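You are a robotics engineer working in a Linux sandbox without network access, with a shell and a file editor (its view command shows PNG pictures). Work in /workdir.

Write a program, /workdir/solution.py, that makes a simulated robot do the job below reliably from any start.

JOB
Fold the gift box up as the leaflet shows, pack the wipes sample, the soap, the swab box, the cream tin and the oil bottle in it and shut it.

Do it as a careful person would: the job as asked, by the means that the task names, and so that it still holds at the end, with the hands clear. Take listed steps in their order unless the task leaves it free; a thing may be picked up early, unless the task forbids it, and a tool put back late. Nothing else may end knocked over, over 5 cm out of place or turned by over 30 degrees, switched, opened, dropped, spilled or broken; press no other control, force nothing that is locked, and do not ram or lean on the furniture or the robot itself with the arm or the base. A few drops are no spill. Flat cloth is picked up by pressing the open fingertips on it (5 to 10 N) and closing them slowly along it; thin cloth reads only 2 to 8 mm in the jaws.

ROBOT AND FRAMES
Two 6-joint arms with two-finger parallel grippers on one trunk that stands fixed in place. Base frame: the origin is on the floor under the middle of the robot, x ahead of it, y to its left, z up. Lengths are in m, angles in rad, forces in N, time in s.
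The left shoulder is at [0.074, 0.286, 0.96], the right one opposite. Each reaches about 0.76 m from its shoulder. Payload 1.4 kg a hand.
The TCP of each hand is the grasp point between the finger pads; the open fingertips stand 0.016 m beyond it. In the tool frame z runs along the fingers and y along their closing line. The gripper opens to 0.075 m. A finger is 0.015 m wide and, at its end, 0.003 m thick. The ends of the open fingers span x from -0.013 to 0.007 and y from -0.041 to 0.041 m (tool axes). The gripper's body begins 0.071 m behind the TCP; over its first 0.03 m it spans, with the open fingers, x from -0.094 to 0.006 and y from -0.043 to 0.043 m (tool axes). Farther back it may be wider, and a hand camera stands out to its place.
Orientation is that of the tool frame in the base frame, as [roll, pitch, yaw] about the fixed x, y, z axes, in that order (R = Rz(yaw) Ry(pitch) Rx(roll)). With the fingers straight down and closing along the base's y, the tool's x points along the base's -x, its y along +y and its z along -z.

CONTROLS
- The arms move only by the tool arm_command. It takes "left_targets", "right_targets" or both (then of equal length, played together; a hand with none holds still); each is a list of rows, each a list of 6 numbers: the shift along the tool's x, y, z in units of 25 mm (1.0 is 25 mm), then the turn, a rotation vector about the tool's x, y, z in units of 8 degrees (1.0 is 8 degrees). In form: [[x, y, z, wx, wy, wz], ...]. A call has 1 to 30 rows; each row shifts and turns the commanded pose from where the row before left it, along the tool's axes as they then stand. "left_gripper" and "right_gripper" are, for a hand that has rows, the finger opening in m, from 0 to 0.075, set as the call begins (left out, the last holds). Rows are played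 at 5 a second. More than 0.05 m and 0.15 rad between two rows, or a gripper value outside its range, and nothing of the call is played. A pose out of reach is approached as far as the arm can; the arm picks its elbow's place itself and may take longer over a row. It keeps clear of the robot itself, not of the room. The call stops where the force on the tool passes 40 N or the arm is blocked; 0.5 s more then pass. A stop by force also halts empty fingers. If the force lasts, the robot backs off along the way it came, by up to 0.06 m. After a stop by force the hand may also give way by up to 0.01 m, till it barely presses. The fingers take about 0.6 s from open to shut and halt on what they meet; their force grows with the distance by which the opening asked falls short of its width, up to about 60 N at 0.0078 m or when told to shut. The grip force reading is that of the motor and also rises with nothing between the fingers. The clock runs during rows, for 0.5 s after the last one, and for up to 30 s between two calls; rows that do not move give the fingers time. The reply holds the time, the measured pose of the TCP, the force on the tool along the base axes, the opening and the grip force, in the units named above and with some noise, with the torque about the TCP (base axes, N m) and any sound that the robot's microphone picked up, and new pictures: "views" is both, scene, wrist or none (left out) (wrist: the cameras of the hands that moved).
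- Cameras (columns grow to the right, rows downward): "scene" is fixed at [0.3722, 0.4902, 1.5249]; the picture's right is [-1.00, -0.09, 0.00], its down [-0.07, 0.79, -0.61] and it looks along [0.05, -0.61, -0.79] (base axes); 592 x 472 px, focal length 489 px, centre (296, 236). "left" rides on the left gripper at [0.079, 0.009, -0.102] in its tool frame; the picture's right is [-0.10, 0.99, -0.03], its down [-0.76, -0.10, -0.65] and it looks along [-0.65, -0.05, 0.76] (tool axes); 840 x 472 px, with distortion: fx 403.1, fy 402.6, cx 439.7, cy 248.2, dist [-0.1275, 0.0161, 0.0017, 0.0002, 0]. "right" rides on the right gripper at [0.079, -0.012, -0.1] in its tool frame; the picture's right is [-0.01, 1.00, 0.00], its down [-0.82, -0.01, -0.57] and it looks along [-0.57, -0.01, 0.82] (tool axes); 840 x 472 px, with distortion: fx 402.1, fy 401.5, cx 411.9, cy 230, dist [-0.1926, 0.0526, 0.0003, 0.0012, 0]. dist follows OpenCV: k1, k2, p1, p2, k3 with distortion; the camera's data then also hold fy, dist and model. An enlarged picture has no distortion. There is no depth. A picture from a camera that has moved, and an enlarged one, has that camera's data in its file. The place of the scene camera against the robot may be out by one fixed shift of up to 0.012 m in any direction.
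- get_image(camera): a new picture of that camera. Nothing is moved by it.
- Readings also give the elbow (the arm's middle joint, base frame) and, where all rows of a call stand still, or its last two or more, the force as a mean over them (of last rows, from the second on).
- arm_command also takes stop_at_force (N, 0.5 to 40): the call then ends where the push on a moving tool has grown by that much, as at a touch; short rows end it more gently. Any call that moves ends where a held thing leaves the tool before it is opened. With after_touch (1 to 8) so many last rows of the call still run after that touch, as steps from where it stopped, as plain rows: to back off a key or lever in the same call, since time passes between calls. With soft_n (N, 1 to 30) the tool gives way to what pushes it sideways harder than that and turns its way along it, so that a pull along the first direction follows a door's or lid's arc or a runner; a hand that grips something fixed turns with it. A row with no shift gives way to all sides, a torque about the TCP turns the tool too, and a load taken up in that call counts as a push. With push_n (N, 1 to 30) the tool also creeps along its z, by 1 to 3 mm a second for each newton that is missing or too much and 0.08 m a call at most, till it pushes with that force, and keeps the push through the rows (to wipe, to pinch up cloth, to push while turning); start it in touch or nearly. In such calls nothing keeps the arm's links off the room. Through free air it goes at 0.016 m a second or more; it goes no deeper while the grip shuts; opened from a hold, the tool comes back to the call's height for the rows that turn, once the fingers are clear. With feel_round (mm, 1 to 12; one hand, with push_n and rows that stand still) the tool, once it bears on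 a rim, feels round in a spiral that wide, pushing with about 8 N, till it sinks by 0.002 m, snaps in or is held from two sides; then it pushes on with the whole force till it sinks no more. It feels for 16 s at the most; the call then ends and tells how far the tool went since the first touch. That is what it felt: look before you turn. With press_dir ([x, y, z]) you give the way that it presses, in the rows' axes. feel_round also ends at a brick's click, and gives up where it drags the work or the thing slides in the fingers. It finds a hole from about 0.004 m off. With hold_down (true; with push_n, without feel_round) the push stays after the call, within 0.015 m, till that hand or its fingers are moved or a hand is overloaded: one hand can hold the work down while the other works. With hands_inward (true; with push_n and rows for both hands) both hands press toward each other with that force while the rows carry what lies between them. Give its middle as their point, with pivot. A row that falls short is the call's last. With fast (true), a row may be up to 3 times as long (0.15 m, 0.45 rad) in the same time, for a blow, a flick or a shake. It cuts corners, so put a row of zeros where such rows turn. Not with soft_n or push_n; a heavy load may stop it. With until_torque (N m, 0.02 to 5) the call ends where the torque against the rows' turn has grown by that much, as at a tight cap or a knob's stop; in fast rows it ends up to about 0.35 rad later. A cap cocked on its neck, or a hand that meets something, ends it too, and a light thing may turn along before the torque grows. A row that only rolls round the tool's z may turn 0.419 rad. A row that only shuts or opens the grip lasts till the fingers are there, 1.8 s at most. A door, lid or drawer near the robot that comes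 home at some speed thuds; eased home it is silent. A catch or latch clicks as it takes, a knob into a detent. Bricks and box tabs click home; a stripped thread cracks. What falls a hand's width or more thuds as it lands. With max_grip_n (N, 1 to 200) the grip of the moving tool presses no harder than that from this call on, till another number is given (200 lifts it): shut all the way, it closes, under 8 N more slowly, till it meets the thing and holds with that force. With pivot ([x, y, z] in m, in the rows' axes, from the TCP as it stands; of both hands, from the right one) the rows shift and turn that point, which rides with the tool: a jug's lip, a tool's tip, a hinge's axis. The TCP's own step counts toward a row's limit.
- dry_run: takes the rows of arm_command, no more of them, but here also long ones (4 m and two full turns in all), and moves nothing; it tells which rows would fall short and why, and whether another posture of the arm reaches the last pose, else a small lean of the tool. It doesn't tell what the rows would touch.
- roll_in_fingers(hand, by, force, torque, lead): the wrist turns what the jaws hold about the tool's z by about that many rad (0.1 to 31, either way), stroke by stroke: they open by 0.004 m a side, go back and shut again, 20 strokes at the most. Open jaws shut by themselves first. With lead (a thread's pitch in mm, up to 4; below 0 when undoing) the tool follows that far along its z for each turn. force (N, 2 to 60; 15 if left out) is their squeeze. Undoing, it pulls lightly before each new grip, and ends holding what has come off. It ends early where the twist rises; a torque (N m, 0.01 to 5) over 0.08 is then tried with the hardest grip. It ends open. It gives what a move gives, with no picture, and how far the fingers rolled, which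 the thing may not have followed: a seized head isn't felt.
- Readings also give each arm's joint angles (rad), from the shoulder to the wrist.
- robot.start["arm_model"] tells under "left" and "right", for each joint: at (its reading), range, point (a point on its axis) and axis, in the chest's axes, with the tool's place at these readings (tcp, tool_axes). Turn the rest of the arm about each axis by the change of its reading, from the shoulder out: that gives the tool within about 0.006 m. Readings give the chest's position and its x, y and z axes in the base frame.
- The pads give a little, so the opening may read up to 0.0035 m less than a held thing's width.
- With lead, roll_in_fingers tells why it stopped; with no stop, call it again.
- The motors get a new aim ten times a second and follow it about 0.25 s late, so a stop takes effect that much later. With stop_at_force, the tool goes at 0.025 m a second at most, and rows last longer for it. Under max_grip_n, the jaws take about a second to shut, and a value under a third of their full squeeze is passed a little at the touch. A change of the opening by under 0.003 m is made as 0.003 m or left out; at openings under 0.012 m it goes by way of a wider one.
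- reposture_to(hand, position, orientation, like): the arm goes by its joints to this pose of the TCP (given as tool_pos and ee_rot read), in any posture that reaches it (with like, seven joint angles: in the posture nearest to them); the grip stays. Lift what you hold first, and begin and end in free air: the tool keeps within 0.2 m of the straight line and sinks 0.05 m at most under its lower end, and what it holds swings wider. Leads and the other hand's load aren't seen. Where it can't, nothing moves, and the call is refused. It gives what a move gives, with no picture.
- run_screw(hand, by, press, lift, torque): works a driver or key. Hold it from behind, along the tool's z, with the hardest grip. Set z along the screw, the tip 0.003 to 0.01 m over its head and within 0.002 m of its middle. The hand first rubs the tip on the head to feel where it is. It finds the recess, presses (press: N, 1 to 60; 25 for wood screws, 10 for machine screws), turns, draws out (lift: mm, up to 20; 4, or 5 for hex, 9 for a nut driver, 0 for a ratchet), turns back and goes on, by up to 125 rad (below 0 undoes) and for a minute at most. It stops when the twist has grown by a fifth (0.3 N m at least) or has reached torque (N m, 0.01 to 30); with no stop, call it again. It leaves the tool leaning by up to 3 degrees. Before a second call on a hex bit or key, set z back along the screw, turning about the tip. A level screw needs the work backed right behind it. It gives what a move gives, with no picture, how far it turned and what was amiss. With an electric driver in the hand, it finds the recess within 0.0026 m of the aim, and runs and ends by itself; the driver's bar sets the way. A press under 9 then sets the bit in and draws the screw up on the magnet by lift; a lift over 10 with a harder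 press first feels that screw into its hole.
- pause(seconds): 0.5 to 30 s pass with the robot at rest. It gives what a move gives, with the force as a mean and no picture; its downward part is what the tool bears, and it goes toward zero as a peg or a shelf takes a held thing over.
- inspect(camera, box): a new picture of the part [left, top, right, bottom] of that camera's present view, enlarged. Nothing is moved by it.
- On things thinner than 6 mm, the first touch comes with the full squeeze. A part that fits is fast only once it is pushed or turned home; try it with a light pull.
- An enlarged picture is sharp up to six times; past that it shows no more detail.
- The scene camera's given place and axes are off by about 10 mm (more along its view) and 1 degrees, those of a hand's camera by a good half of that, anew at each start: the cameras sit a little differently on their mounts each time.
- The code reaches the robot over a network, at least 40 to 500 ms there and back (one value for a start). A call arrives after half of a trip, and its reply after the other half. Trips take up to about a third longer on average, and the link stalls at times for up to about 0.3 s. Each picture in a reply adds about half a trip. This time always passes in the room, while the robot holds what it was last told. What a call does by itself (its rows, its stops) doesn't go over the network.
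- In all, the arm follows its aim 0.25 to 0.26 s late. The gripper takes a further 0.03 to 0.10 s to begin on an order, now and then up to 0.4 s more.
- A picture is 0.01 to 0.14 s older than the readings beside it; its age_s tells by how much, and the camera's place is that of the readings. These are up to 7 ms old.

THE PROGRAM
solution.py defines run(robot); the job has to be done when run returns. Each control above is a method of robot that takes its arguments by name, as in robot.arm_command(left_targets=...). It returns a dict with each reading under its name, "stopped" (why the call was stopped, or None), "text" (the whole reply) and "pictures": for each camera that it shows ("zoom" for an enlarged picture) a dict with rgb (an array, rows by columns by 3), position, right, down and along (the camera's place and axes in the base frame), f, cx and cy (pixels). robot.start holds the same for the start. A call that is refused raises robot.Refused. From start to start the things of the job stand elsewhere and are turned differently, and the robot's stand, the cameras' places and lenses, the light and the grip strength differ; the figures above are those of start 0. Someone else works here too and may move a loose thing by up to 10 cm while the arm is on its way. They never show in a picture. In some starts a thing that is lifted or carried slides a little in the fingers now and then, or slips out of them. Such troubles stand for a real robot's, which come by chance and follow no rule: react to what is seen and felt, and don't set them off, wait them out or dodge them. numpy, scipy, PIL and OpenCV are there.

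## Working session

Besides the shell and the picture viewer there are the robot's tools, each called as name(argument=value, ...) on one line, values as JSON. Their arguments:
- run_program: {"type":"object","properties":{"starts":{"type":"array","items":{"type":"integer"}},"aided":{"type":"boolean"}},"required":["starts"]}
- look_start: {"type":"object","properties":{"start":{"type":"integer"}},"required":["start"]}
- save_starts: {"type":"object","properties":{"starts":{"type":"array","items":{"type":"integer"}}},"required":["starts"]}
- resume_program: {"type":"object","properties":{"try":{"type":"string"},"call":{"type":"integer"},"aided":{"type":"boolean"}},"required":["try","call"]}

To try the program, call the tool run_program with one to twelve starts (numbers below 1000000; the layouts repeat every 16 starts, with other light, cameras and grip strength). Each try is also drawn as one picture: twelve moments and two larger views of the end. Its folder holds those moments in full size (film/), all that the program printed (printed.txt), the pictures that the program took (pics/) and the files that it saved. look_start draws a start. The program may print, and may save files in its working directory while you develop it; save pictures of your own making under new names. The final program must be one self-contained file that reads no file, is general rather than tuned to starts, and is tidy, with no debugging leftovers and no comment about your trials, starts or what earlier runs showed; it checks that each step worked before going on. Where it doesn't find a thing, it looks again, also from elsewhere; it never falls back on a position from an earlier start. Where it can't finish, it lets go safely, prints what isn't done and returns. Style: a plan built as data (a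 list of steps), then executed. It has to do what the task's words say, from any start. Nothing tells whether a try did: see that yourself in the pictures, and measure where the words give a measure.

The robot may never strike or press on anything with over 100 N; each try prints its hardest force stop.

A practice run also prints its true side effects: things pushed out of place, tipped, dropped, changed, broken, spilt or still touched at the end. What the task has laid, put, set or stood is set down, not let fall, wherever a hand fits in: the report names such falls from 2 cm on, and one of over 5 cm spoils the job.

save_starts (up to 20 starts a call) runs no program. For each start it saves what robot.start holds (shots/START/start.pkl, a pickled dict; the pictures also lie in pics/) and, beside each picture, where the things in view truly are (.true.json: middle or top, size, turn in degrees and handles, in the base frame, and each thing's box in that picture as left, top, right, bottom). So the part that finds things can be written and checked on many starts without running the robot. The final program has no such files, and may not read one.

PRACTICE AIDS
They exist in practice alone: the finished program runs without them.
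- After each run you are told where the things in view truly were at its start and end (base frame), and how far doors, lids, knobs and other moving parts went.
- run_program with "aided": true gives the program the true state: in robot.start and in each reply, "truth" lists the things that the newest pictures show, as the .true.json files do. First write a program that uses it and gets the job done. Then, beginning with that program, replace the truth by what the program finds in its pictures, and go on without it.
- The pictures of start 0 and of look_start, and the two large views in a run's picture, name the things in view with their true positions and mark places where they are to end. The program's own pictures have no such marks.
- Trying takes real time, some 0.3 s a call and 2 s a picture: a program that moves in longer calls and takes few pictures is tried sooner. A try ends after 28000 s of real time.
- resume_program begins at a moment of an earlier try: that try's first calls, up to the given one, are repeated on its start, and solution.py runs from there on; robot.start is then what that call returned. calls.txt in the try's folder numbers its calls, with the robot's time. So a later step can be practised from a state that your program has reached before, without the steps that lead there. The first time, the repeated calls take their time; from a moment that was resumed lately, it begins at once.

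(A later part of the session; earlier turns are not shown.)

run_program(starts=[33,35,36,38,73,45,46,47], aided=true)

```text
start 33: the program ran to its end; ended at 2247 s after 986 calls; force stops 1, the hardest at 48 N; side effects: none; picture: runs/082_start33/film.png
truly, at the start (base frame, m): gift box middle [0.449, 0.17, 0.75], turned -23.0 degrees; wipes sample middle [0.367, -0.203, 0.759], turned -87.0 degrees; gift box inside top [0.45, 0.171, 0.751], turned -23.0 degrees; soap middle [0.557, -0.069, 0.758], turned 163.0 degrees; swab box middle [0.33, -0.033, 0.757], turned -72.0 degrees; cream tin middle [0.298, -0.2, 0.757], turned -76.0 degrees; oil bottle middle [0.434, -0.13, 0.757], turned 99.0 degrees; gift box left front ear middle [0.282, 0.144, 0.75], turned to -0.0 degrees (shut 90.0, open 0.0); gift box left side middle [0.316, 0.226, 0.75], turned to -0.0 degrees (shut 90.0, open 0.0); gift box front wall middle [0.415, 0.09, 0.75], turned to -0.1 degrees (shut 90.0, open 0.0); gift box wall top middle [0.405, 0.066, 0.75], turned to 0.0 degrees (shut 90.0, open 0.0); gift box inner wall middle [0.395, 0.043, 0.75], turned to 0.0 degrees (shut 90.0, open 0.0); gift box left back ear middle [0.35, 0.305, 0.75], turned to 0.0 degrees (shut 90.0, open 0.0); gift box back wall middle [0.483, 0.25, 0.75], turned to -0.0 degrees (shut 90.0, open 0.0); gift box left lid wing middle [0.393, 0.379, 0.75], turned to 0.0 degrees (shut 90.0, open 0.0); gift box right front ear middle [0.547, 0.031, 0.75], turned to -0.0 degrees (shut 90.0, open 0.0)
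truly, at the end (base frame, m): gift box middle [0.445, 0.041, 0.75], turned 138.0 degrees; gift box inside top [0.444, 0.039, 0.751], turned 138.0 degrees; tub nozzle middle [0.337, 0.541, 0.761], turned -127.0 degrees; wipes roll middle [0.369, 0.683, 0.79], turned -85.0 degrees; wipes roll middle [0.456, 0.675, 0.79], turned -101.0 degrees; tub nozzle middle [0.48, 0.571, 0.761], turned -66.0 degrees; wipes roll middle [0.528, 0.629, 0.79], turned -56.0 degrees; tub nozzle middle [0.561, 0.51, 0.761], turned -88.0 degrees
truly, parts that move: gift box left front ear turns from 90 (shut) to 0 (open) degrees: -0 at the start, -1.4 to 150.7 on the way, 89.6 at the end; gift box left side turns from 90 (shut) to 0 (open) degrees: -0 at the start, -0.1 to 131.5 on the way, 89.8 at the end; gift box front wall turns from 90 (shut) to 0 (open) degrees: -0.1 at the start, -0.1 to 90.7 on the way, 89.4 at the end; gift box wall top turns from 90 (shut) to 0 (open) degrees: 0 at the start, 0 to 92.4 on the way, 81.1 at the end; gift box inner wall turns from 90 (shut) to 0 (open) degrees: 0 at the start, 0 to 111.4 on the way, 97.9 at the end; gift box left back ear turns from 90 (shut) to 0 (open) degrees: 0 at the start, 0 to 157.9 on the way, 89.5 at the end; gift box back wall turns from 90 (shut) to 0 (open) degrees: -0 at the start, -3.7 to 90.7 on the way, 87.4 at the end; gift box left lid wing turns from 90 (shut) to 0 (open) degrees: 0 at the start, 0 to 157.8 on the way, 93.9 at the end

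start 35: the program ran to its end; ended at 2237 s after 874 calls; force stops 0; side effects: none; picture: runs/082_start35/film.png
truly, at the start (base frame, m): gift box middle [0.291, 0.141, 0.748], turned -73.0 degrees; wipes sample middle [0.474, -0.17, 0.757], turned 150.0 degrees; gift box inside top [0.293, 0.142, 0.749], turned -73.0 degrees; soap middle [0.458, -0.061, 0.756], turned -16.0 degrees; swab box middle [0.32, -0.143, 0.755], turned 86.0 degrees; cream tin middle [0.258, -0.06, 0.757], turned 62.0 degrees; oil bottle middle [0.362, -0.076, 0.755], turned -20.0 degrees; gift box front wall middle [0.208, 0.116, 0.748], turned to -0.0 degrees (shut 90.0, open 0.0); gift box wall top middle [0.183, 0.109, 0.748], turned to -0.0 degrees (shut 90.0, open 0.0); gift box right front ear middle [0.247, -0.023, 0.748], turned to -0.0 degrees (shut 90.0, open 0.0); gift box inner wall middle [0.159, 0.101, 0.748], turned to -0.0 degrees (shut 90.0, open 0.0); gift box right side middle [0.333, 0.003, 0.748], turned to -0.0 degrees (shut 90.0, open 0.0); gift box back wall middle [0.374, 0.166, 0.748], turned to -0.0 degrees (shut 90.0, open 0.0); gift box right back ear middle [0.415, 0.028, 0.748], turned to 0.0 degrees (shut 90.0, open 0.0); gift box left front ear middle [0.164, 0.253, 0.748], turned to 0.0 degrees (shut 90.0, open 0.0); gift box left side middle [0.25, 0.279, 0.748], turned to 0.0 degrees (shut 90.0, open 0.0)
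truly, at the end (base frame, m): 
truly, parts that move: gift box front wall turns from 90 (shut) to 0 (open) degrees: -0 at the start, -0.1 to 90.6 on the way, 89.3 at the end; gift box wall top turns from 90 (shut) to 0 (open) degrees: -0 at the start, -0 to 97.4 on the way, 85.9 at the end; gift box right front ear turns from 90 (shut) to 0 (open) degrees: -0 at the start, -0.8 to 154.1 on the way, 89.6 at the end; gift box inner wall turns from 90 (shut) to 0 (open) degrees: -0 at the start, -0 to 111.1 on the way, 93.2 at the end; gift box right side turns from 90 (shut) to 0 (open) degrees: -0 at the start, -0.2 to 132.4 on the way, 89 at the end; gift box back wall turns from 90 (shut) to 0 (open) degrees: -0 at the start, -3.8 to 90.7 on the way, 86.8 at the end; gift box right back ear turns from 90 (shut) to 0 (open) degrees: 0 at the start, 0 to 156.8 on the way, 89.3 at the end; gift box left front ear turns from 90 (shut) to 0 (open) degrees: 0 at the start, -1.1 to 153.3 on the way, 89.6 at the end

start 36: the program ran to its end; ended at 2448 s after 1031 calls; force stops 0; side effects: none; picture: runs/082_start36/film.png
truly, at the start (base frame, m): gift box middle [0.336, 0.264, 0.748], turned 76.0 degrees; wipes sample middle [0.553, 0.061, 0.757], turned 102.0 degrees; gift box inside top [0.334, 0.265, 0.749], turned 76.0 degrees; soap middle [0.461, 0.046, 0.756], turned -104.0 degrees; swab box middle [0.346, 0.05, 0.755], turned 135.0 degrees; cream tin middle [0.505, -0.052, 0.755], turned -154.0 degrees; oil bottle middle [0.393, -0.085, 0.755], turned 21.0 degrees; gift box front wall middle [0.42, 0.243, 0.748], turned to -0.1 degrees (shut 90.0, open 0.0); gift box back wall middle [0.252, 0.286, 0.748], turned to -0.0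 degrees (shut 90.0, open 0.0); gift box left side middle [0.301, 0.125, 0.748], turned to -0.0 degrees (shut 90.0, open 0.0); gift box wall top middle [0.445, 0.237, 0.748], turned to 0.0 degrees (shut 90.0, open 0.0); gift box left back ear middle [0.217, 0.146, 0.748], turned to 0.0 degrees (shut 90.0, open 0.0); gift box left front ear middle [0.387, 0.103, 0.748], turned to -0.0 degrees (shut 90.0, open 0.0); gift box inner wall middle [0.47, 0.23, 0.748], turned to 0.0 degrees (shut 90.0, open 0.0); gift box lid middle [0.173, 0.306, 0.748], turned to 0.1 degrees (shut 90.0, open 0.0); gift box right side middle [0.371, 0.404, 0.748], turned to -0.0 degrees (shut 90.0, open 0.0)
truly, at the end (base frame, m): gift box middle [0.34, 0.155, 0.748], turned 177.0 degrees; wipes sample middle [0.416, 0.146, 0.76], turned -93.0 degrees; gift box inside top [0.34, 0.153, 0.749], turned 177.0 degrees; soap middle [0.353, 0.175, 0.759], turned -2.0 degrees; swab box middle [0.342, 0.122, 0.758], turned 177.0 degrees; cream tin middle [0.267, 0.129, 0.758], turned 144.0 degrees; oil bottle middle [0.277, 0.182, 0.758], turned -2.0 degrees; tub nozzle middle [0.153, 0.579, 0.759], turned -30.0 degrees; tub nozzle middle [0.243, 0.618, 0.759], turned -109.0 degrees; tub nozzle middle [0.385, 0.735, 0.759], turned -114.0 degrees; wipes roll middle [0.353, 0.803, 0.788], turned -78.0 degrees; gift box wall top middle [0.343, 0.215, 0.793], turned to 84.0 degrees (shut 90.0, open 0.0); gift box front wall middle [0.343, 0.219, 0.77], turned to 89.4 degrees (shut 90.0, open 0.0); gift box inner wall middle [0.343, 0.212, 0.771], turned to 95.0 degrees (shut 90.0, open 0.0); gift box right side middle [0.218, 0.161, 0.77], turned to 89.4 degrees (shut 90.0, open 0.0)
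truly, parts that move: gift box front wall turns from 90 (shut) to 0 (open) degrees: -0.1 at the start, -3.7 to 89.9 on the way, 89.4 at the end; gift box back wall turns from 90 (shut) to 0 (open) degrees: -0 at the start, -3.5 to 90.7 on the way, 39.4 at the end; gift box left side turns from 90 (shut) to 0 (open) degrees: -0 at the start, -0 to 132.3 on the way, 89 at the end; gift box wall top turns from 90 (shut) to 0 (open) degrees: 0 at the start, 0 to 97.3 on the way, 84 at the end; gift box left back ear turns from 90 (shut) to 0 (open) degrees: 0 at the start, -0.5 to 156.5 on the way, 92.6 at the end; gift box left front ear turns from 90 (shut) to 0 (open) degrees: -0 at the start, -0 to 154.6 on the way, 89.6 at the end; gift box inner wall turns from 90 (shut) to 0 (open) degrees: 0 at the start, 0 to 109.1 on the way, 95 at the end; gift box lid turns from 90 (shut) to 0 (open) degrees: 0.1 at the start, -0.6 to 9.8 on the way, -0.4 at the end

start 38: the program ran to its end; ended at 2260 s after 985 calls; force stops 0; side effects: none; picture: runs/082_start38/film.png
truly, at the start (base frame, m): gift box middle [0.375, 0.277, 0.751], turned -118.0 degrees; wipes sample middle [0.588, -0.012, 0.761], turned -67.0 degrees; gift box inside top [0.376, 0.276, 0.753], turned -118.0 degrees; soap middle [0.496, -0.166, 0.76], turned 112.0 degrees; swab box middle [0.416, -0.08, 0.759], turned 53.0 degrees; cream tin middle [0.345, -0.12, 0.759], turned 113.0 degrees; oil bottle middle [0.597, -0.119, 0.759], turned 11.0 degrees; gift box right side middle [0.307, 0.149, 0.751], turned to -0.0 degrees (shut 90.0, open 0.0); gift box right back ear middle [0.383, 0.109, 0.751], turned to 0.0 degrees (shut 90.0, open 0.0); gift box right front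 ear middle [0.228, 0.191, 0.751], turned to -0.0 degrees (shut 90.0, open 0.0); gift box right lid wing middle [0.463, 0.079, 0.751], turned to 0.0 degrees (shut 90.0, open 0.0); gift box front wall middle [0.298, 0.318, 0.751], turned to -0.1 degrees (shut 90.0, open 0.0); gift box back wall middle [0.451, 0.236, 0.751], turned to -0.0 degrees (shut 90.0, open 0.0); gift box wall top middle [0.275, 0.33, 0.751], turned to 0.0 degrees (shut 90.0, open 0.0); gift box inner wall middle [0.253, 0.341, 0.751], turned to 0.0 degrees (shut 90.0, open 0.0); gift box lid middle [0.523, 0.198, 0.751], turned to 0.1 degrees (shut 90.0, open 0.0)
truly, at the end (base frame, m): gift box middle [0.357, 0.096, 0.751], turned -154.0 degrees; tub nozzle middle [0.282, 0.515, 0.763], turned -109.0 degrees; tub nozzle middle [0.418, 0.509, 0.763], turned -125.0 degrees; wipes roll middle [0.458, 0.663, 0.791], turned -145.0 degrees; tub nozzle middle [0.483, 0.543, 0.763], turned -136.0 degrees; gift box wall top middle [0.33, 0.151, 0.797], turned to 84.7 degrees (shut 90.0, open 0.0); gift box front wall middle [0.328, 0.154, 0.774], turned to 89.4 degrees (shut 90.0, open 0.0); gift box inner wall middle [0.331, 0.147, 0.775], turned to 94.3 degrees (shut 90.0, open 0.0)
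truly, parts that move: gift box right side turns from 90 (shut) to 0 (open) degrees: -0 at the start, -0.1 to 132.2 on the way, 89.8 at the end; gift box right back ear turns from 90 (shut) to 0 (open) degrees: 0 at the start, 0 to 154.5 on the way, 89.4 at the end; gift box right front ear turns from 90 (shut) to 0 (open) degrees: -0 at the start, -1.5 to 153.4 on the way, 89.6 at the end; gift box right lid wing turns from 90 (shut) to 0 (open) degrees: 0 at the start, 0 to 161.8 on the way, 95.7 at the end; gift box front wall turns from 90 (shut) to 0 (open) degrees: -0.1 at the start, -0.1 to 91.3 on the way, 89.4 at the end; gift box back wall turns from 90 (shut) to 0 (open) degrees: -0 at the start, -3.9 to 90.6 on the way, 87.4 at the end; gift box wall top turns from 90 (shut) to 0 (open) degrees: 0 at the start, 0 to 97.8 on the way, 84.7 at the end; gift box inner wall turns from 90 (shut) to 0 (open) degrees: 0 at the start, 0 to 108.1 on the way, 94.3 at the end

start 73: the program ran to its end; ended at 771 s after 401 calls; force stops 0; side effects: none; picture: runs/082_start73/film.png
truly, at the start (base frame, m): gift box middle [0.232, 0.374, 0.738], turned 117.0 degrees; wipes sample middle [0.474, 0.247, 0.747], turned 104.0 degrees; gift box inside top [0.23, 0.373, 0.739], turned 117.0 degrees; soap middle [0.296, -0.032, 0.746], turned -51.0 degrees; swab box middle [0.433, 0.181, 0.745], turned 135.0 degrees; cream tin middle [0.188, 0.14, 0.745], turned -153.0 degrees; oil bottle middle [0.333, 0.145, 0.745], turned 121.0 degrees; gift box left back ear middle [0.22, 0.206, 0.738], turned to 0.0 degrees (shut 90.0, open 0.0); gift box left side middle [0.297, 0.245, 0.738], turned to -0.0 degrees (shut 90.0, open 0.0); gift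 box left lid wing middle [0.14, 0.177, 0.738], turned to 0.0 degrees (shut 90.0, open 0.0); gift box left front ear middle [0.377, 0.286, 0.738], turned to -0.0 degrees (shut 90.0, open 0.0); gift box back wall middle [0.154, 0.335, 0.738], turned to -0.0 degrees (shut 90.0, open 0.0); gift box front wall middle [0.309, 0.413, 0.738], turned to -0.1 degrees (shut 90.0, open 0.0); gift box wall top middle [0.332, 0.425, 0.738], turned to 0.0 degrees (shut 90.0, open 0.0); gift box inner wall middle [0.355, 0.436, 0.738], turned to 0.0 degrees (shut 90.0, open 0.0); gift box lid middle [0.082, 0.298, 0.738], turned to 0.1 degrees (shut 90.0, open 0.0)
truly, at the end (base frame, m): gift box middle [0.232, 0.374, 0.738], turned 117.0 degrees; wipes sample middle [0.521, 0.234, 0.747], turned -94.0 degrees; gift box inside top [0.23, 0.373, 0.739], turned 117.0 degrees; soap middle [0.296, -0.032, 0.746], turned -51.0 degrees; swab box middle [0.523, 0.129, 0.745], turned 54.0 degrees; cream tin middle [0.188, 0.14, 0.745], turned -153.0 degrees; oil bottle middle [0.35, 0.597, 0.745], turned -93.0 degrees; gift box right side middle [0.167, 0.502, 0.738], turned to -0.0 degrees (shut 90.0, open 0.0); gift box right front ear middle [0.246, 0.543, 0.738], turned to -0.0 degrees (shut 90.0, open 0.0); gift box right back ear middle [0.09, 0.463, 0.738], turned to 0.0 degrees (shut 90.0, open 0.0); gift box front wall middle [0.309, 0.413, 0.738], turned to -0.1 degrees (shut 90.0, open 0.0); gift box wall top middle [0.332, 0.425, 0.738], turned to 0.0 degrees (shut 90.0, open 0.0); gift box inner wall middle [0.355, 0.436, 0.738], turned to 0.0 degrees (shut 90.0, open 0.0); gift box back wall middle [0.154, 0.335, 0.738], turned to -0.0 degrees (shut 90.0, open 0.0); gift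 box right lid wing middle [0.019, 0.416, 0.738], turned to 0.0 degrees (shut 90.0, open 0.0); tub nozzle middle [0.05, 0.675, 0.749], turned -54.0 degrees
truly, parts that move: gift box left back ear turns from 90 (shut) to 0 (open) degrees: 0 at the start, 0 to 0 on the way, 0 at the end; gift box left side turns from 90 (shut) to 0 (open) degrees: -0 at the start, -0 to -0 on the way, -0 at the end; gift box left lid wing turns from 90 (shut) to 0 (open) degrees: 0 at the start, 0 to 0 on the way, 0 at the end; gift box left front ear turns from 90 (shut) to 0 (open) degrees: -0 at the start, -0 to -0 on the way, -0 at the end; gift box back wall turns from 90 (shut) to 0 (open) degrees: -0 at the start, -0 to -0 on the way, -0 at the end; gift box front wall turns from 90 (shut) to 0 (open) degrees: -0.1 at the start, -0.1 to -0.1 on the way, -0.1 at the end; gift box wall top turns from 90 (shut) to 0 (open) degrees: 0 at the start, 0 to 0 on the way, 0 at the end; gift box inner wall turns from 90 (shut) to 0 (open) degrees: 0 at the start, 0 to 0 on the way, 0 at the end

start 45: the program ran to its end; ended at 2762 s after 984 calls; force stops 0; side effects: none; picture: runs/082_start45/film.png
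truly, at the start (base frame, m): gift box middle [0.291, 0.201, 0.751], turned 73.0 degrees; wipes sample middle [0.411, -0.113, 0.76], turned -112.0 degrees; gift box inside top [0.289, 0.201, 0.752], turned 73.0 degrees; soap middle [0.268, -0.093, 0.759], turned -177.0 degrees; swab box middle [0.544, 0.1, 0.758], turned 82.0 degrees; cream tin middle [0.328, -0.17, 0.758], turned 130.0 degrees; oil bottle middle [0.565, -0.001, 0.758], turned -36.0 degrees; gift box front wall middle [0.373, 0.175, 0.751], turned to -0.1 degrees (shut 90.0, open 0.0); gift box wall top middle [0.398, 0.167, 0.751], turned to 0.0 degrees (shut 90.0, open 0.0); gift box left side middle [0.248, 0.063, 0.751], turned to -0.0 degrees (shut 90.0, open 0.0); gift box left front ear middle [0.333, 0.037, 0.751], turned to -0.0 degrees (shut 90.0, open 0.0); gift box back wall middle [0.208, 0.227, 0.751], turned to -0.0 degrees (shut 90.0, open 0.0); gift box inner wall middle [0.422, 0.16, 0.751], turned to 0.0 degrees (shut 90.0, open 0.0); gift box left back ear middle [0.166, 0.089, 0.751], turned to 0.0 degrees (shut 90.0, open 0.0); gift box right side middle [0.333, 0.339, 0.751], turned to -0.0 degrees (shut 90.0, open 0.0); gift box lid middle [0.13, 0.251, 0.751], turned to 0.1 degrees (shut 90.0, open 0.0)
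truly, at the end (base frame, m): gift box inside top [0.421, 0.183, 0.752], turned 162.0 degrees; tub nozzle middle [0.246, 0.611, 0.762], turned -122.0 degrees; tub nozzle middle [0.322, 0.591, 0.762], turned -126.0 degrees; wipes roll middle [0.171, 0.736, 0.791], turned -44.0 degrees; wipes roll middle [0.34, 0.713, 0.791], turned -38.0 degrees; wipes roll middle [0.288, 0.753, 0.791], turned -81.0 degrees; tub nozzle middle [0.42, 0.648, 0.762], turned -46.0 degrees; gift box right side middle [0.306, 0.222, 0.773], turned to 89.8 degrees (shut 90.0, open 0.0); gift box right lid wing middle [0.31, 0.215, 0.776], turned to 95.2 degrees (shut 90.0, open 0.0); gift box wall top middle [0.44, 0.243, 0.796], turned to 84.2 degrees (shut 90.0, open 0.0); gift box front wall middle [0.441, 0.246, 0.773], turned to 89.4 degrees (shut 90.0, open 0.0); gift box inner wall middle [0.439, 0.239, 0.774], turned to 94.8 degrees (shut 90.0, open 0.0); gift box lid flap middle [0.437, 0.235, 0.771], turned to 83.8 degrees (shut 90.0, open 0.0); gift box lid middle [0.419, 0.178, 0.792], turned to 95.8 degrees (shut 90.0, open 0.0)
truly, parts that move: gift box front wall turns from 90 (shut) to 0 (open) degrees: -0.1 at the start, -3.3 to 97.8 on the way, 89.4 at the end; gift box wall top turns from 90 (shut) to 0 (open) degrees: 0 at the start, 0 to 98 on the way, 84.2 at the end; gift box left side turns from 90 (shut) to 0 (open) degrees: -0 at the start, -0.1 to 131.5 on the way, 89.8 at the end; gift box left front ear turns from 90 (shut) to 0 (open) degrees: -0 at the start, -0 to 156.8 on the way, 89.6 at the end; gift box back wall turns from 90 (shut) to 0 (open) degrees: -0 at the start, -0.3 to 90.7 on the way, 87.4 at the end; gift box inner wall turns from 90 (shut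) to 0 (open) degrees: 0 at the start, -1.3 to 108.1 on the way, 94.8 at the end; gift box left back ear turns from 90 (shut) to 0 (open) degrees: 0 at the start, -1 to 154.5 on the way, 89.4 at the end; gift box right side turns from 90 (shut) to 0 (open) degrees: -0 at the start, -0.1 to 132.3 on the way, 89.8 at the end

start 46: the program ran to its end; ended at 2461 s after 944 calls; force stops 0; side effects: none; picture: runs/082_start46/film.png
truly, at the start (base frame, m): gift box middle [0.397, 0.2, 0.75], turned 14.0 degrees; wipes sample middle [0.423, -0.127, 0.759], turned -44.0 degrees; gift box inside top [0.397, 0.202, 0.751], turned 14.0 degrees; soap middle [0.52, -0.026, 0.758], turned -124.0 degrees; swab box middle [0.303, -0.174, 0.757], turned 9.0 degrees; cream tin middle [0.265, -0.075, 0.757], turned -137.0 degrees; oil bottle middle [0.384, -0.035, 0.757], turned -158.0 degrees; gift box left front ear middle [0.28, 0.078, 0.75], turned to -0.0 degrees (shut 90.0, open 0.0); gift box left side middle [0.258, 0.164, 0.75], turned to -0.0 degrees (shut 90.0, open 0.0); gift box front wall middle [0.419, 0.116, 0.75], turned to -0.1 degrees (shut 90.0, open 0.0); gift box wall top middle [0.425, 0.091, 0.75], turned to 0.0 degrees (shut 90.0, open 0.0); gift box inner wall middle [0.432, 0.067, 0.75], turned to 0.0 degrees (shut 90.0, open 0.0); gift box left back ear middle [0.237, 0.248, 0.75], turned to 0.0 degrees (shut 90.0, open 0.0); gift box back wall middle [0.376, 0.284, 0.75], turned to -0.0 degrees (shut 90.0, open 0.0); gift box left lid wing middle [0.225, 0.332, 0.75], turned to 0.0 degrees (shut 90.0, open 0.0); gift box lid middle [0.355, 0.363, 0.75], turned to 0.1 degrees (shut 90.0, open 0.0)
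truly, at the end (base frame, m): gift box middle [0.442, 0.079, 0.75], turned 28.0 degrees; tub nozzle middle [0.291, 0.521, 0.761], turned -67.0 degrees; wipes roll middle [0.285, 0.689, 0.79], turned -141.0 degrees; wipes roll middle [0.355, 0.626, 0.79], turned -48.0 degrees; tub nozzle middle [0.397, 0.543, 0.761], turned -110.0 degrees; tub nozzle middle [0.488, 0.542, 0.761], turned -32.0 degrees; wipes roll middle [0.535, 0.653, 0.79], turned -102.0 degrees
truly, parts that move: gift box left front ear turns from 90 (shut) to 0 (open) degrees: -0 at the start, -0 to 156.2 on the way, 89.6 at the end; gift box left side turns from 90 (shut) to 0 (open) degrees: -0 at the start, -0.1 to 132.4 on the way, 89.7 at the end; gift box front wall turns from 90 (shut) to 0 (open) degrees: -0.1 at the start, -4.2 to 90.6 on the way, 89.4 at the end; gift box wall top turns from 90 (shut) to 0 (open) degrees: 0 at the start, 0 to 94.2 on the way, 84.5 at the end; gift box inner wall turns from 90 (shut) to 0 (open) degrees: 0 at the start, 0 to 111.1 on the way, 94.5 at the end; gift box left back ear turns from 90 (shut) to 0 (open) degrees: 0 at the start, -0.4 to 157.8 on the way, 90.7 at the end; gift box back wall turns from 90 (shut) to 0 (open) degrees: -0 at the start, -0.3 to 90.7 on the way, 87.5 at the end; gift box left lid wing turns from 90 (shut) to 0 (open) degrees: 0 at the start, 0 to 161.9 on the way, 96.8 at the end

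start 47: the program ran to its end; ended at 2194 s after 930 calls; force stops 0; side effects: none; picture: runs/082_start47/film.png
truly, at the start (base frame, m): gift box middle [0.504, 0.162, 0.745], turned -27.0 degrees; wipes sample middle [0.599, -0.13, 0.755], turned 57.0 degrees; gift box inside top [0.505, 0.163, 0.747], turned -27.0 degrees; soap middle [0.446, -0.121, 0.754], turned 105.0 degrees; swab box middle [0.428, -0.211, 0.753], turned 97.0 degrees; cream tin middle [0.283, -0.092, 0.753], turned -160.0 degrees; oil bottle middle [0.389, -0.02, 0.753], turned 103.0 degrees; gift box left front ear middle [0.335, 0.147, 0.746], turned to -0.0 degrees (shut 90.0, open 0.0); gift box inner wall middle [0.441, 0.039, 0.745], turned to 0.0 degrees (shut 90.0, open 0.0); gift box left side middle [0.375, 0.227, 0.745], turned to -0.0 degrees (shut 90.0, open 0.0); gift box wall top middle [0.453, 0.061, 0.745], turned to 0.0 degrees (shut 90.0, open 0.0); gift box front wall middle [0.465, 0.084, 0.745], turned to -0.1 degrees (shut 90.0, open 0.0); gift box left back ear middle [0.414, 0.304, 0.745], turned to 0.0 degrees (shut 90.0, open 0.0); gift box right front ear middle [0.592, 0.017, 0.746], turned to -0.0 degrees (shut 90.0, open 0.0); gift box back wall middle [0.543, 0.239, 0.745], turned to -0.0 degrees (shut 90.0, open 0.0); gift box left lid wing middle [0.462, 0.375, 0.745], turned to 0.0 degrees (shut 90.0, open 0.0)
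truly, at the end (base frame, m): gift box middle [0.328, 0.062, 0.745], turned -12.0 degrees; tub nozzle middle [0.452, 0.49, 0.757], turned -100.0 degrees
truly, parts that move: gift box left front ear turns from 90 (shut) to 0 (open) degrees: -0 at the start, -2.3 to 149.7 on the way, 89.6 at the end; gift box inner wall turns from 90 (shut) to 0 (open) degrees: 0 at the start, 0 to 111.1 on the way, 94.5 at the end; gift box left side turns from 90 (shut) to 0 (open) degrees: -0 at the start, -0 to 132 on the way, 89.8 at the end; gift box wall top turns from 90 (shut) to 0 (open) degrees: 0 at the start, 0 to 97.7 on the way, 84.6 at the end; gift box front wall turns from 90 (shut) to 0 (open) degrees: -0.1 at the start, -0.1 to 90.6 on the way, 89.4 at the end; gift box left back ear turns from 90 (shut) to 0 (open) degrees: 0 at the start, 0 to 156.1 on the way, 89.5 at the end; gift box right front ear turns from 90 (shut) to 0 (open) degrees: -0 at the start, -1.2 to 149.2 on the way, 89.6 at the end; gift box back wall turns from 90 (shut) to 0 (open) degrees: -0 at the start, -3.8 to 90.7 on the way, 87.5 at the end
```

```bash
cd /workdir; grep "^T\|FAILED\|^S end" runs/082*/out.txt | sed 's/runs.082_start//; s/.out.txt//' | cut -c1-150
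```

```text
33:T   trouble: a move ended early (stopped in row 1 (right hand): the held thing left the tool; the commanded pose is now the measured one)
33:S 384-403 lbe turn [365,137,-99]  FAILED
33:S end [] clock 2247.2 real 2448 cpu 275 MB 305
35:S end [] clock 2237.3 real 2309 cpu 235 MB 303
36:T   trouble: the box has been moved
36:S 936-962 lid shut [337,154,177]  FAILED
36:T   trouble: the box has been moved
36:S 962-973 lid shut [339,153,177]  FAILED
36:T   trouble: the box has been moved
36:S 973-984 lid shut [338,152,176]  FAILED
36:T   trouble: the box has been moved
36:S 984-997 lid shut [339,154,177]  FAILED
36:T   trouble: the box has been moved
36:S 997-1008 lid shut [339,153,177]  FAILED
36:T   trouble: the box has been moved
36:S 1008-1027 lid shut [338,155,177]  FAILED
36:T lost the step does not work
36:S end ['lid'] clock 2448.3 real 2524 cpu 260 MB 301
38:T   trouble: a move ended early (stopped in row 4 (left hand): the held thing left the tool; the commanded pose is now the measured one)
38:S 742-790 wipes sample pack [387,348,155]  FAILED
38:T   trouble: the wipes sample is not where it was
38:S 790-816 wipes sample pack [389,347,155]  FAILED
38:S end [] clock 2259.7 real 2406 cpu 282 MB 339
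45:T   trouble: the oil bottle is not where it was
45:S 364-396 fw start [356,245,137]  FAILED
45:S 466-489 fw bend [403,185,158] fw=58 wt=13 ls=72 rs=77 FAILED
45:T   trouble: the card does not give way
45:S 508-539 fw tuck [392,169,158] fw=56 wt=53 iw=5 ls=78 rs=81 FAILED
45:T   trouble: the box has been moved
45:S 915-949 lid shut [408,180,162]  FAILED
45:S end [] clock 2761.8 real 2787 cpu 251 MB 344
46:T   trouble: a pose is out of reach
46:S 91-105 rs bend [345,184,19]  FAILED
46:S end [] clock 2460.7 real 2511 cpu 242 MB 314
47:T   trouble: a pose is out of reach
47:S end [] clock 2194.4 real 2270 cpu 253 MB 302
73:T   trouble: the cream tin is not where it was
73:S 90-146 ls bend [228,371,117]  FAILED
73:T   trouble: the cream tin is not where it was
73:S 146-175 ls bend [228,370,117]  FAILED
73:T   trouble: the cream tin is not where it was
73:S 175-204 ls bend [228,370,117]  FAILED
73:T   trouble: the cream tin is not where it was
73:S 204-232 ls bend [228,372,117] flap=129 FAILED
73:T   trouble: the cream tin is not where it was
73:S 232-257 ls bend [227,371,117] flap=138 FAILED
73:T   trouble: the cream tin is not where it was
73:S 257-283 ls bend [228,370,117]  FAILED
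73:T   trouble: the cream tin is not where it was
73:S 283-309 ls bend [228,371,117]  FAILED
73:T   trouble: the cream tin is not where it was
73:S 309-343 ls bend [228,371,117]  FAILED
73:T   trouble: the cream tin is not where it was
73:S 343-371 ls bend [227,371,117]  FAILED
73:T   trouble: the cream tin is not where it was
73:S 371-397 ls bend [229,372,117]  FAILED
73:T lost the step does not work
73:S end ['left side'] clock 770.8 real 625 cpu 131 MB 304
```

```bash
cd /workdir && cat src/ef_track.py src/eg_gifts.py; cat dev/hovereval.py dev/giftshow.py
```

```text
# ---------------------------------------------------------------- the folded box in pictures
# A state of the box is its x, y and yaw, then the angles of its panels.

def make_edges():
    """Points along the cut edges and creases: their panel, the panel beyond or else -1, their place and outward normal."""
    columns = []
    for i, (name, panel) in enumerate(PANELS.items()):
        points, normals = along_edges(panel.outline, 9, 2.5)
        beyond = np.full(len(points), -1)
        for j, (key, other) in enumerate(PANELS.items()):
            if other.parent == name or key == panel.parent:
                beyond[((points + normals + [0, 0, 1]) @ bounds(other.outline).T < 0).all(1)] = j
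        points[(points[:, 1] < -157) & (np.abs(np.abs(points[:, 0]) - 67) < 17), 1] = BLANK[:, 1].min()
        columns.append([column[beyond < i] for column in (np.full(len(points), i), beyond, points, normals)])
    return [np.concatenate(column) for column in zip(*columns)]


EDGE_PANELS, EDGE_BEYOND, EDGE_POINTS, EDGE_NORMALS = make_edges()


def edge_points(frames):
    own = frames[..., EDGE_PANELS, :3, :]
    return own[..., 0] * EDGE_POINTS[:, :1] + own[..., 1] * EDGE_POINTS[:, 1:2] + own[..., 3]


@dataclass
class Edges:
    """The edge points in sight. `clarity` tells how clear an edge shows at each of some `steps` across it from the `pixels`."""
    chosen: np.ndarray
    pixels: np.ndarray
    steps: np.ndarray
    weights: np.ndarray
    clarity: np.ndarray

    @property
    def cut(self):
        return EDGE_BEYOND[self.chosen] < 0

    @property
    def backing(self):
        return np.clip(self.clarity.max(1) / .35 - 1.1, -1, 1)


class Sight:
    """Compares a view with the box, wherever its panels are placed."""

    def __init__(self, view, probes):
        self.view, self.eye, self.shift = view, view.pose[:3, 3], np.zeros(2)
        self.image = np.dstack([card_level(view), view.brightness()])
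        votes = np.clip(sample(cv2.blur(self.image[..., 0], (3, 3)), view.project(probes)) / .08, -1, 1)
        shown = ~np.isnan(votes) & ~behind_robot(view, probes)
        self.probes, self.votes = self.eye + 9 * (probes[shown] - self.eye), votes[shown]

    def overlap(self, frames):
        return self.votes @ behind_panels(self.eye, self.probes, frames)

    def edges(self, frames, reach):
        points = edge_points(frames)
        chosen = np.flatnonzero(~behind_panels(self.eye, points, frames) & ~behind_robot(self.view, points))
        points, own, cut = points[chosen], frames[EDGE_PANELS[chosen], :3], EDGE_BEYOND[chosen] < 0
        normals = (own[..., :3] * EDGE_NORMALS[chosen, None]).sum(2)
        ups, distances = np.array([own[..., 2], frames[EDGE_BEYOND[chosen], :3, 2] * ~cut[:, None]]), norm(self.eye - points)
        facing = ((self.eye - points) * ups).sum(2) / distances
        rounding = facing[0] * facing[1] < 0
        face_shown = np.clip((np.abs(facing[0]) - .07) / .1, ~cut, 1)
        cut_shown = np.clip(((self.eye - points) * normals).sum(1) / distances / .3 - 1, 0, cut)
        points = points + HALF_BOARD * (np.sign(facing)[..., None] * ups).sum(0) * np.where(cut, 1, .8 * ~rounding)[:, None]
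        pixels, ahead = self.view.project(np.array([points, points + np.cross(ups[0], normals)]))
        lengths, scales = norm(ahead - pixels), self.view.focal[0] / distances
        out = (ahead - pixels)[:, ::-1] * [-1, 1] * (np.sign(facing[0]) / lengths)[:, None]
        pixels, steps = pixels + self.shift + out * (HALF_BOARD * scales * rounding)[:, None], out * np.maximum(.7 * scales, 1)[:, None]
        card, light = sample(self.image, pixels[:, None] + steps[:, None] * np.arange(-reach - 2, reach + 3)[:, None]).T
        drop, change = card[:-4] + card[1:-3] - card[3:-1] - card[4:], np.abs(light[1:-3] - light[3:-1])
        on_card = np.clip(np.minimum(card[:-4], card[4:]) / .1, 0, 1)
        clarity = (np.maximum(drop, drop * (face_shown - 1)) / .5 + np.minimum(change / .25, .8) * on_card * (1 - .5 * cut_shown)).T
        weights = np.minimum(lengths, 1.3) * np.maximum(face_shown, .6 * cut_shown)
        good = ~np.isnan(clarity).any(1) & ((ups[0] * ups[1]).sum(1) < cos(25))
        return Edges(*(column[good] for column in (chosen, pixels, steps, weights, clarity)))

    def match(self, frames):
        """Grows with the card that is covered and the edges that are met, each once; edges that are missing lower it."""
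        edges = self.edges(frames, 2)
        gains = edges.weights * edges.backing
        patches = np.int32(np.abs(edges.pixels + edges.steps * (edges.clarity.argmax(1)[:, None] - 2)) // 12 @ [1, 100])
        return (.3 * self.overlap(frames) + np.minimum(np.bincount(patches, np.maximum(gains, 0)), 1).sum()
                + np.minimum(gains, 0) @ np.where(edges.cut, 1, .3))


SHIFTS = np.pad(sorted(product((0, -1, 1), (0, -1, 1), (0, -.4, .4)), key=norm), ((0, 0), (0, len(FLAT))))
KIN = np.array([[any(hangs_on(name, root) and hangs_on(other, root) for root in FLAT) for name in FLAT] for other in FLAT])


class BoxFit:
    """Seeks the state of the box that agrees with some views, beginning at likely ones, of which the first is the likeliest."""

    def __init__(self, views, table, likely, chance, scatter=35):
        self.table, self.likely = table, np.array(likely)
        self.worked = np.ptp(self.likely, axis=0)[3:] > 0
        self.spreads = np.r_[20, 20, 10, np.select([self.worked, KIN @ self.worked], [6, 2.5], .8)]
        probes = chance.normal(chance.choice(edge_points(self.frames(self.likely)).reshape(-1, 3), 2500), scatter)
        self.sights = [Sight(view, probes) for view in views]

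    def frames(self, states):
        x, y, yaw, *angles = np.moveaxis(states, -1, 0)
        return placed_panels(at(x, y, self.table) @ rz(yaw), dict(zip(FLAT, angles)))

    def surprise(self, states):
        return np.abs(states - np.clip(states, self.likely.min(0), self.likely.max(0)))[..., 3:]

    def rating(self, states, measure=Sight.match):
        doubt = np.minimum(self.surprise(states), 15) @ self.spreads[3:] ** -.7 + np.abs(states - self.likely[0])[:, 3:].sum(1) / 20
        return [sum(measure(sight, frames) for sight in self.sights) for frames in self.frames(states)] - doubt

    def slid(self, state):
        """The state, slid to where the box covers most card."""
        for step in (24, 8, 3):
            for _ in range(8):
                best = self.rating(state + step * SHIFTS, Sight.overlap).argmax()
                state = state + step * SHIFTS[best]
                if not best:
                    break
        return state

    def swung(self, state, index):
        """The state with one of its angles at its best."""
        states = np.tile(state, (47, 1))
        states[:, index] = (state[index] + 2) % 3 - 2 + 3 * np.arange(len(states))
        return states[self.rating(states).argmax()]

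    def polished(self, state):
        """The state whose edges lie best on those seen, and the spreads that are left. Each view may shift a little."""
        start, count, views = state, len(state), len(self.sights)
        stiffness = np.r_[self.spreads + np.r_[0, 0, 0, self.surprise(state) / 4], [2.5] * 2 * views] ** -2.
        for sight in self.sights:
            sight.shift = np.zeros(2)
        for reach in (8, 5, 3):
            frames = self.frames(state + .1 * np.eye(count + 1, count, -1))
            points, across, columns = edge_points(frames), np.arange(-reach, reach + 1), []
            for sight, own in zip(self.sights, np.eye(views)):
                edges = sight.edges(frames[0], reach)
                peak = (edges.clarity * (1 - .4 * (across / reach) ** 2)).argmax(1)
                around = edges.clarity ** 2 * (np.abs(across - across[peak, None]) < 2) + 1e-9
                out = edges.steps / norm(edges.steps)[:, None] ** 2
                moved = (sight.view.project(points[:, edges.chosen]) * out).sum(-1)
                columns.append((np.c_[np.nan_to_num(10 * (moved[1:] - moved[0]).T), np.kron(own, out)], around @ across / around.sum(1),
                                edges.weights * np.clip(edges.clarity.max(1) - .3, 0, .7)))
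            rows, offsets, weights = map(np.concatenate, zip(*columns))
            change, back = np.zeros(len(stiffness)), np.concatenate([start - state, *(-sight.shift for sight in self.sights)])
            for scale in reach / np.arange(1, 5):
                weighted = rows.T * weights / (1 + ((offsets - rows @ change) / scale) ** 2) / 3
                covariance = inv(weighted @ rows + np.diag(stiffness))
                change = covariance @ (weighted @ offsets + stiffness * back)
            state = state + change[:count]
            for sight, shift in zip(self.sights, change[count:].reshape(-1, 2)):
                sight.shift += shift
        return state, np.sqrt(np.diag(covariance)[:count])

    def edges(self, state):
        return [sight.edges(self.frames(state), 2) for sight in self.sights]

    def doubtful(self, state):
        """The panels whose cut edges are partly not to be seen where they should be."""
        balance = sum(np.bincount(EDGE_PANELS[edges.chosen], edges.weights * edges.cut * (edges.backing - .3), len(PANELS))
                      for edges in self.edges(state))
        return [name for name, value in zip(PANELS, balance) if value < -2]

    def agreement(self, state):
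        """1 where all edges in sight are to be seen, -1 where none are."""
        weights, backing = map(np.concatenate, zip(*(
            (edges.weights * np.where(edges.cut, 1, .3), edges.backing) for edges in self.edges(state))))
        return weights @ backing / (weights.sum() + 3)

    def settled(self, state):
        """The rating, the state and its spreads, once no panel swings to a better angle."""
        state, spreads = self.polished(self.slid(state))
        for _ in range(3):
            former, doubtful = state, self.doubtful(state)
            for i, name in enumerate(FLAT):
                if self.worked[i] or any(hangs_on(other, name) for other in doubtful):
                    state = self.swung(state, 3 + i)
            state, spreads = self.polished(self.slid(state) if np.abs(state - former).max() > 10 else state)
            if np.abs(state - former).max() < 3:
                break
        return self.rating(state[None])[0], state, spreads

    def best(self):
        """How well the best state agrees with the views, that state, and whether all in it is plain to see and no surprise."""
        _, state, _ = max(map(self.settled, np.unique(self.likely, axis=0)), key=lambda found: found[0])
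        state, spreads = self.polished(state)
        return self.agreement(state), state, self.surprise(state).max() < 9 and not self.doubtful(state) and min(spreads[3:][self.worked], default=0) < 3

    def roughly(self):
        """The place, far around the likely ones and at any yaw, where the box covers most card."""
        moves = np.pad(list(product(range(-160, 161, 40), range(-160, 161, 40), range(-180, 180, 20))), ((0, 0), (0, len(FLAT))))
        states = self.likely.mean(0) + moves
        states = np.array([self.slid(state) for state in states[np.argsort(-self.rating(states, Sight.overlap))[:10]]])
        return states[self.rating(states, Sight.overlap).argmax(), :3]
# ---------------------------------------------------------------- the gifts

@dataclass
class Gift:
    """`slot` is its x, y and yaw in the box, `brim` the height of its outline, `tint` its colour or None for white."""
    size: tuple
    brim: float
    slot: tuple
    tint: tuple
    outline: np.ndarray = None

    def __post_init__(self):
        if self.outline is None:
            self.outline = mirrored([(1, -1), (1, 1)]) * self.size[:2] / 2

    @property
    def points(self):
        return np.array([(x, y, z) for z in (0, self.size[2]) for x, y in self.outline])

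    @property
    def round(self):
        return self.size[0] == self.size[1]

    def gap(self, points):
        """How far these points, given in its own frame, are from it."""
        return norm(np.maximum(np.abs(points) - np.multiply(self.size, [.5, .5, 1]), 0))


GIFTS = {
    'wipes sample': Gift((72, 52, 22), 14, (-77, 3, 90), (-.05, .39)),
    'soap': Gift((60, 40, 20), 19, (-11, -23, 0), (.055, .38)),
    'swab box': Gift((70, 34, 18), 17, (-4, 30, 0), (-.2, -.15)),
    'cream tin': Gift((48, 48, 18), 18, (72, 27, 90), None, rz(np.arange(0, 360, 20))[:, :2, 0] * 22),
    'oil bottle': Gift((76, 34, 18), 14, (66, -25, 0), (.29, .34), mirrored([(17, -38), (17, 22), (8, 24), (8, 38)])[::-1, ::-1]),
}
TABLE_TINT = np.float32([.05, .1, 0])


def gift_votes(gift, seen, cell):
    """For the tints on a grid: up to 1 where they look like the gift, down to -1 where they do not."""
    tint, light = np.nan_to_num(seen[..., :2]), np.nan_to_num(seen[..., 2], nan=9)
    surroundings = cv2.morphologyEx(light, cv2.MORPH_OPEN, np.ones((int(30 / cell) * 2 + 1,) * 2))
    votes = white = np.clip(np.minimum((.11 - norm(tint)) / .04, (light - surroundings - .14) / .08), -1, 1)
    if gift.tint:
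        along, across = np.moveaxis(tint @ rz(atan2(*gift.tint[::-1]))[:2, :2], -1, 0)
        votes = np.clip(np.minimum((along / norm(gift.tint) - .5) / .2, 1.1) - (across / .1) ** 2, -1, 1)
        votes = np.where(cv2.dilate(np.uint8(votes > .5), disc(16 / cell)), np.maximum(votes, white), votes)
    votes = cv2.morphologyEx(np.where(light < 9, votes, -1), cv2.MORPH_CLOSE, disc(5 / cell))
    return np.where(light < 9, votes, np.nan)


def spot_gift(gift, images, table, grid, yaws, hidden, taken):
    """The place on the grid where the (view, tints) best show the gift, and how well they do."""
    points, cell = np.dstack([grid, np.full(grid.shape[:2], table + 12)]), grid[1, 0, 0] - grid[0, 0, 0]
    votes, edges, weights = 0, 0, .03
    for view, image in images:
        foot, top = (from_above(view, image, table + z, grid) for z in (4, gift.brim))
        vote = np.min([gift_votes(gift, seen, cell) for seen in ([foot, top] if gift.tint else [top])], 0)
        shown = ~np.isnan(vote)
        shown[shown] = ~hidden(view, points[shown])
        distance = norm(points - view.pose[:3, 3])
        weight = shown * ((view.pose[2, 3] - table) / distance) ** 3 * np.minimum(view.focal[0] / distance, 1.5)
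        votes, edges, weights = votes + np.nan_to_num(vote) * weight, edges + edges_of(top, .045) * weight, weights + weight
    free = ~taken[cells_of(grid)]
    return best_match(np.where(free, votes / weights, -1), free * edges / weights, grid, gift.outline, [0] if gift.round else yaws, 8)


def grid_round(place, reach, cell):
    steps = np.arange(-reach, reach + 1, cell)
    return place[:2] + np.stack(np.meshgrid(steps, steps, indexing='ij'), -1)
from trackeval import *
out=[]
for d in sorted(glob.glob('/workdir/runs/07[14]*/hovers.pkl')):
    run=d.split('/')[3]
    for i,r in enumerate(recs(run,'hovers')):
        if run=='074_start8' and i>24 or run=='074_start5' and i>9: break
        T=st(r['place'],r['angles']); F=BoxFit(r['views'],r['table'],[T],np.random.default_rng(0)); F.spreads[:3]=3,3,.5
        s,sp=F.polished(T); a=F.agreement(s); n=F.edges(s)[0].weights.sum()
        s2=F.slid(s); g=np.diff(F.rating(np.array([s,s2]),Sight.overlap))[0]
        tip=np.r_[r['views'][0].read[:3,3],1]; e=(onT(r,s)@inv(onT(r,T))@tip-tip)[:2]
        rs=[]
        for k in range(3):
            ang=np.random.uniform(0,360); M=T+np.r_[25*cos(ang),25*sin(ang),np.zeros(15)]; F=BoxFit(r['views'],r['table'],[M],np.random.default_rng(0)); F.spreads[:3]=3,3,.5
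            m,_=F.polished(M); rs+=[F.agreement(m),np.diff(F.rating(np.array([m,F.slid(m)]),Sight.overlap))[0],norm((m-M)[:2])]
        out.append((run+':%d'%i,[norm(e),a,n,g,*rs]))
A=np.array([o[1] for o in out]); np.set_printoptions(precision=2); print(len(A)); print(np.percentile(A[:,:7],[0,1,5,50,90,95,99,100],0)); pickle.dump(out,open('/tmp/hov.pkl','wb'))
for j,sg in ((0,-1),(1,1),(3,-1)): print([(out[i][0],A[i,:4].round(1).tolist()) for i in np.argsort(sg*A[:,j])[:5]])
"""giftshow RUN:name:k ... k-th confirm of that gift -> /tmp/a.png (green truth, red found)"""
import sys; sys.path.insert(0,'/workdir/dev')
from harness import *
def confirms(run):
    """(name, call, worker at that time, view, true place)"""
    L=load(run); lines=open(f'/workdir/runs/{run}/out.txt').read().split('\n'); cks=sorted(int(re.search(r'ck(\d+)',f)[1]) for f in glob.glob(f'/workdir/runs/{run}/ck*.pkl'))
    n=0
    for l in lines:
        m=re.match(r'\s+(?:look )?(\d+) ',l)
        if m: n=int(m[1])
        m=re.match(r'\s+gift (.*?) \[.*true (\[.*?\])',l)
        if m:
            e=next(e for e in L if e['n']>n and e['name']=='get_image'); n=e['n']; h=e['kw']['camera']
            w=ck(run,max(c for c in cks if c<n),Dev); r=L[n-1-L[0]['n']]['r']; p=e['r']['pictures'][h]
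            v=w.corrected(View(dict(p,rgb=cv2.imdecode(p['rgb'],1)),h,read_pose(r,h),r[h+'_opening']*1000,arm_balls(OTHER[h],joints_for(OTHER[h],read_pose(r,OTHER[h])))))
            yield m[1],n,w,v,np.array(eval(m[2]),float)
if __name__=='__main__':
    ims=[]
    for a in sys.argv[1:]:
        run,name,k=a.split(':'); name,n,w,v,t=[c for c in confirms(run) if c[0].startswith(name)][int(k)]
        im=np.uint8(v.rgb)[...,::-1].copy(); old=w.gifts.get(name,t); ok=w.seek(name,[w.tinted(v)],old,130,-1); print(a,n,I(old),I(w.gifts[name]),I(t),I(v.pose[:3,3]))
        for p,c in ((t,(0,255,0)),(w.gifts[name],(0,0,255))):
            u=v.project(carry(w.on_table(p),GIFTS[name].points)).reshape(2,-1,2)
            if np.isfinite(u).all(): cv2.polylines(im,np.int32(u),True,c,1)
        ims.append(cv2.resize(im,None,fx=.75,fy=.75,interpolation=cv2.INTER_AREA))
    ims+=[ims[0]*0]*(len(ims)%2); cv2.imwrite('/tmp/a.png',np.vstack([np.hstack(ims[i:i+2]) for i in range(0,len(ims),2)]))
```

```bash
cd /workdir && head -60 runs/082_start73/out.txt | grep -v "^  [0-9]" | cut -c1-140;  dev/step '082_start45' 'fw bend' 9 1 | cut -c1-130; python dev/benddepth.py '082*'
```

```text
S survey [229,371,117] 738.2 17 5
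ck 90  t 141.8
M slide left [229,371,117] -> [269,331,117] 10s
  way left [0,0,57] z [0,0,10] y [10,0,0] q [-34,28,20,41,1,23]
  gift oil bottle [328,141,123] true [329,142,121] 0 [0.736, 0.754]
  way left [0,0,5] z [0,0,10] y [10,0,0] q [-34,35,23,31,1,23]
  way left [0,0,5] z [0,0,10] y [10,0,0] q [50,52,-8,46,3,-38]
M aside oil bottle [329,141,123] [348,596,-92]
  way left [0,0,57] z [0,0,10] y [10,0,0] q [-2,38,4,47,2,-101]
  gift wipes sample [472,243,-79] true [471,243,104] 0 [0.736, 0.758]
  way left [0,0,5] z [0,0,10] y [10,0,0] q [-2,44,7,38,2,-104]
  way left [0,0,5] z [0,0,10] y [10,0,0] q [-14,56,-17,50,2,80]
M aside wipes sample [471,243,-81] [517,230,86]
  way left [0,0,57] z [0,0,10] y [-10,0,0] q [-21,43,-5,51,1,24]
  gift swab box [428,177,-45] true [429,177,135] 0 [0.736, 0.754]
  way left [0,0,5] z [0,0,10] y [-10,0,0] q [-21,48,-1,42,1,23]
  way left [0,0,5] z [0,0,10] y [-10,0,0] q [-26,60,-25,54,1,100]
M aside swab box [429,178,-45] [520,123,-126]
  way right [10,0,57] z [2,0,10] y [-10,0,2] q [64,59,-32,67,11,66]
  gift cream tin [184,135,0] true [184,138,-153] 0 [0.736, 0.754]
T   trouble: the cream tin is not where it was
  look 140 2 0.67 UNSURE err [-1,0,0] 
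  look 146 4 0.61 UNSURE err [-1,0,0] 
S 90-146 ls bend [228,371,117]  FAILED
M slide left [228,371,117] -> [268,331,117] 4s
  way right [10,0,57] z [2,0,10] y [-10,0,2] q [64,58,-31,66,11,66]
  gift cream tin [185,135,0] true [184,138,-153] 0 [0.736, 0.754]
T   trouble: the cream tin is not where it was
  look 169 2 0.53 UNSURE err [-3,1,0] rw=118
  look 175 4 0.54 UNSURE err [-2,-1,0] 
S 146-175 ls bend [228,370,117]  FAILED
M slide left [228,370,117] -> [268,330,117] 4s
  way right [10,0,57] z [2,0,10] y [-10,0,2] q [64,58,-31,66,11,66]
  gift cream tin [185,135,0] true [184,138,-153] 0 [0.736, 0.754]
T   trouble: the cream tin is not where it was
  look 198 2 0.59 UNSURE err [-2,-1,0] 
  look 204 4 0.62 UNSURE err [-1,-1,0] 
S 175-204 ls bend [228,370,117]  FAILED
M slide left [228,370,117] -> [268,330,117] 5s
  way right [10,0,57] z [2,0,10] y [-10,0,2] q [64,58,-31,66,11,66]
  gift cream tin [185,136,0] true [184,138,-153] 0 [0.736, 0.754]
T   trouble: the cream tin is not where it was
  look 226 2 0.60 UNSURE err [-3,0,0] 
  look 232 4 0.57 UNSURE err [-1,1,0] flap=129
S 204-232 ls bend [228,372,117] flap=129 FAILED
082_start45
 hover [-0.6 -1.5 0.1]
 471 1 l d[0,0,-1] 0deg F[1,1,0] o32.8 g0
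 472 2 l d[2,1,-5] 0deg F[-1,0,-10] o2.6 g37 fw=51 wt=9 [417,194,751,159,0]
 475 3 l d[-6,8,6] 2deg F[-1,-5,-14] o4.4 g36 fw=98 wt=36 ls=71 lfe=122 rs=75 rfe=132 [431,213,751,156,0]
 476 4 l d[-7,-2,8] 3deg F[0,-1,-8] o3.1 g33 fw=85 wt=20 iw=-1 lfe=94 rfe=90
 477 5 l d[4,1,-6] 0deg F[0,0,1] o25.0 g1 fw=61 wt=19 iw=-0 [417,187,751,158,0]
 look 483 2 0.89 UNSURE err [0,0,-1] wt=-4
 look 489 4 0.90 UNSURE err [1,0,0] wt=-6
S 466-489 fw bend [403,185,158] fw=58 wt=13 ls=72 rs=77 FAILED
082_start33 l -0.3/1.2 n-0.1 fw32,wt25 -> 46,45,1
082_start35 l -2.5/-1.0 n-1.0 fw38,wt22 -> 36,54,1
082_start36 l -2.8/-1.3 n-2.9 fw44,wt14 -> 44,50,2
082_start38 l -4.3/-4.3 n-2.9 fw49,wt10 -> 43,48,-0
082_start45 l -8.5/-7.0 n-1.9 fw51,wt9 -> 61,19,-0 | l 0.5/0.5 n1.3 fw55,wt17 -> 47,48,1
082_start46 r -8.0/-6.5 n-4.0 fw13,wt53 -> 31,53,1
082_start47 l -4.1/-2.5 n-0.6 fw48,wt11 -> 39,53,1
```

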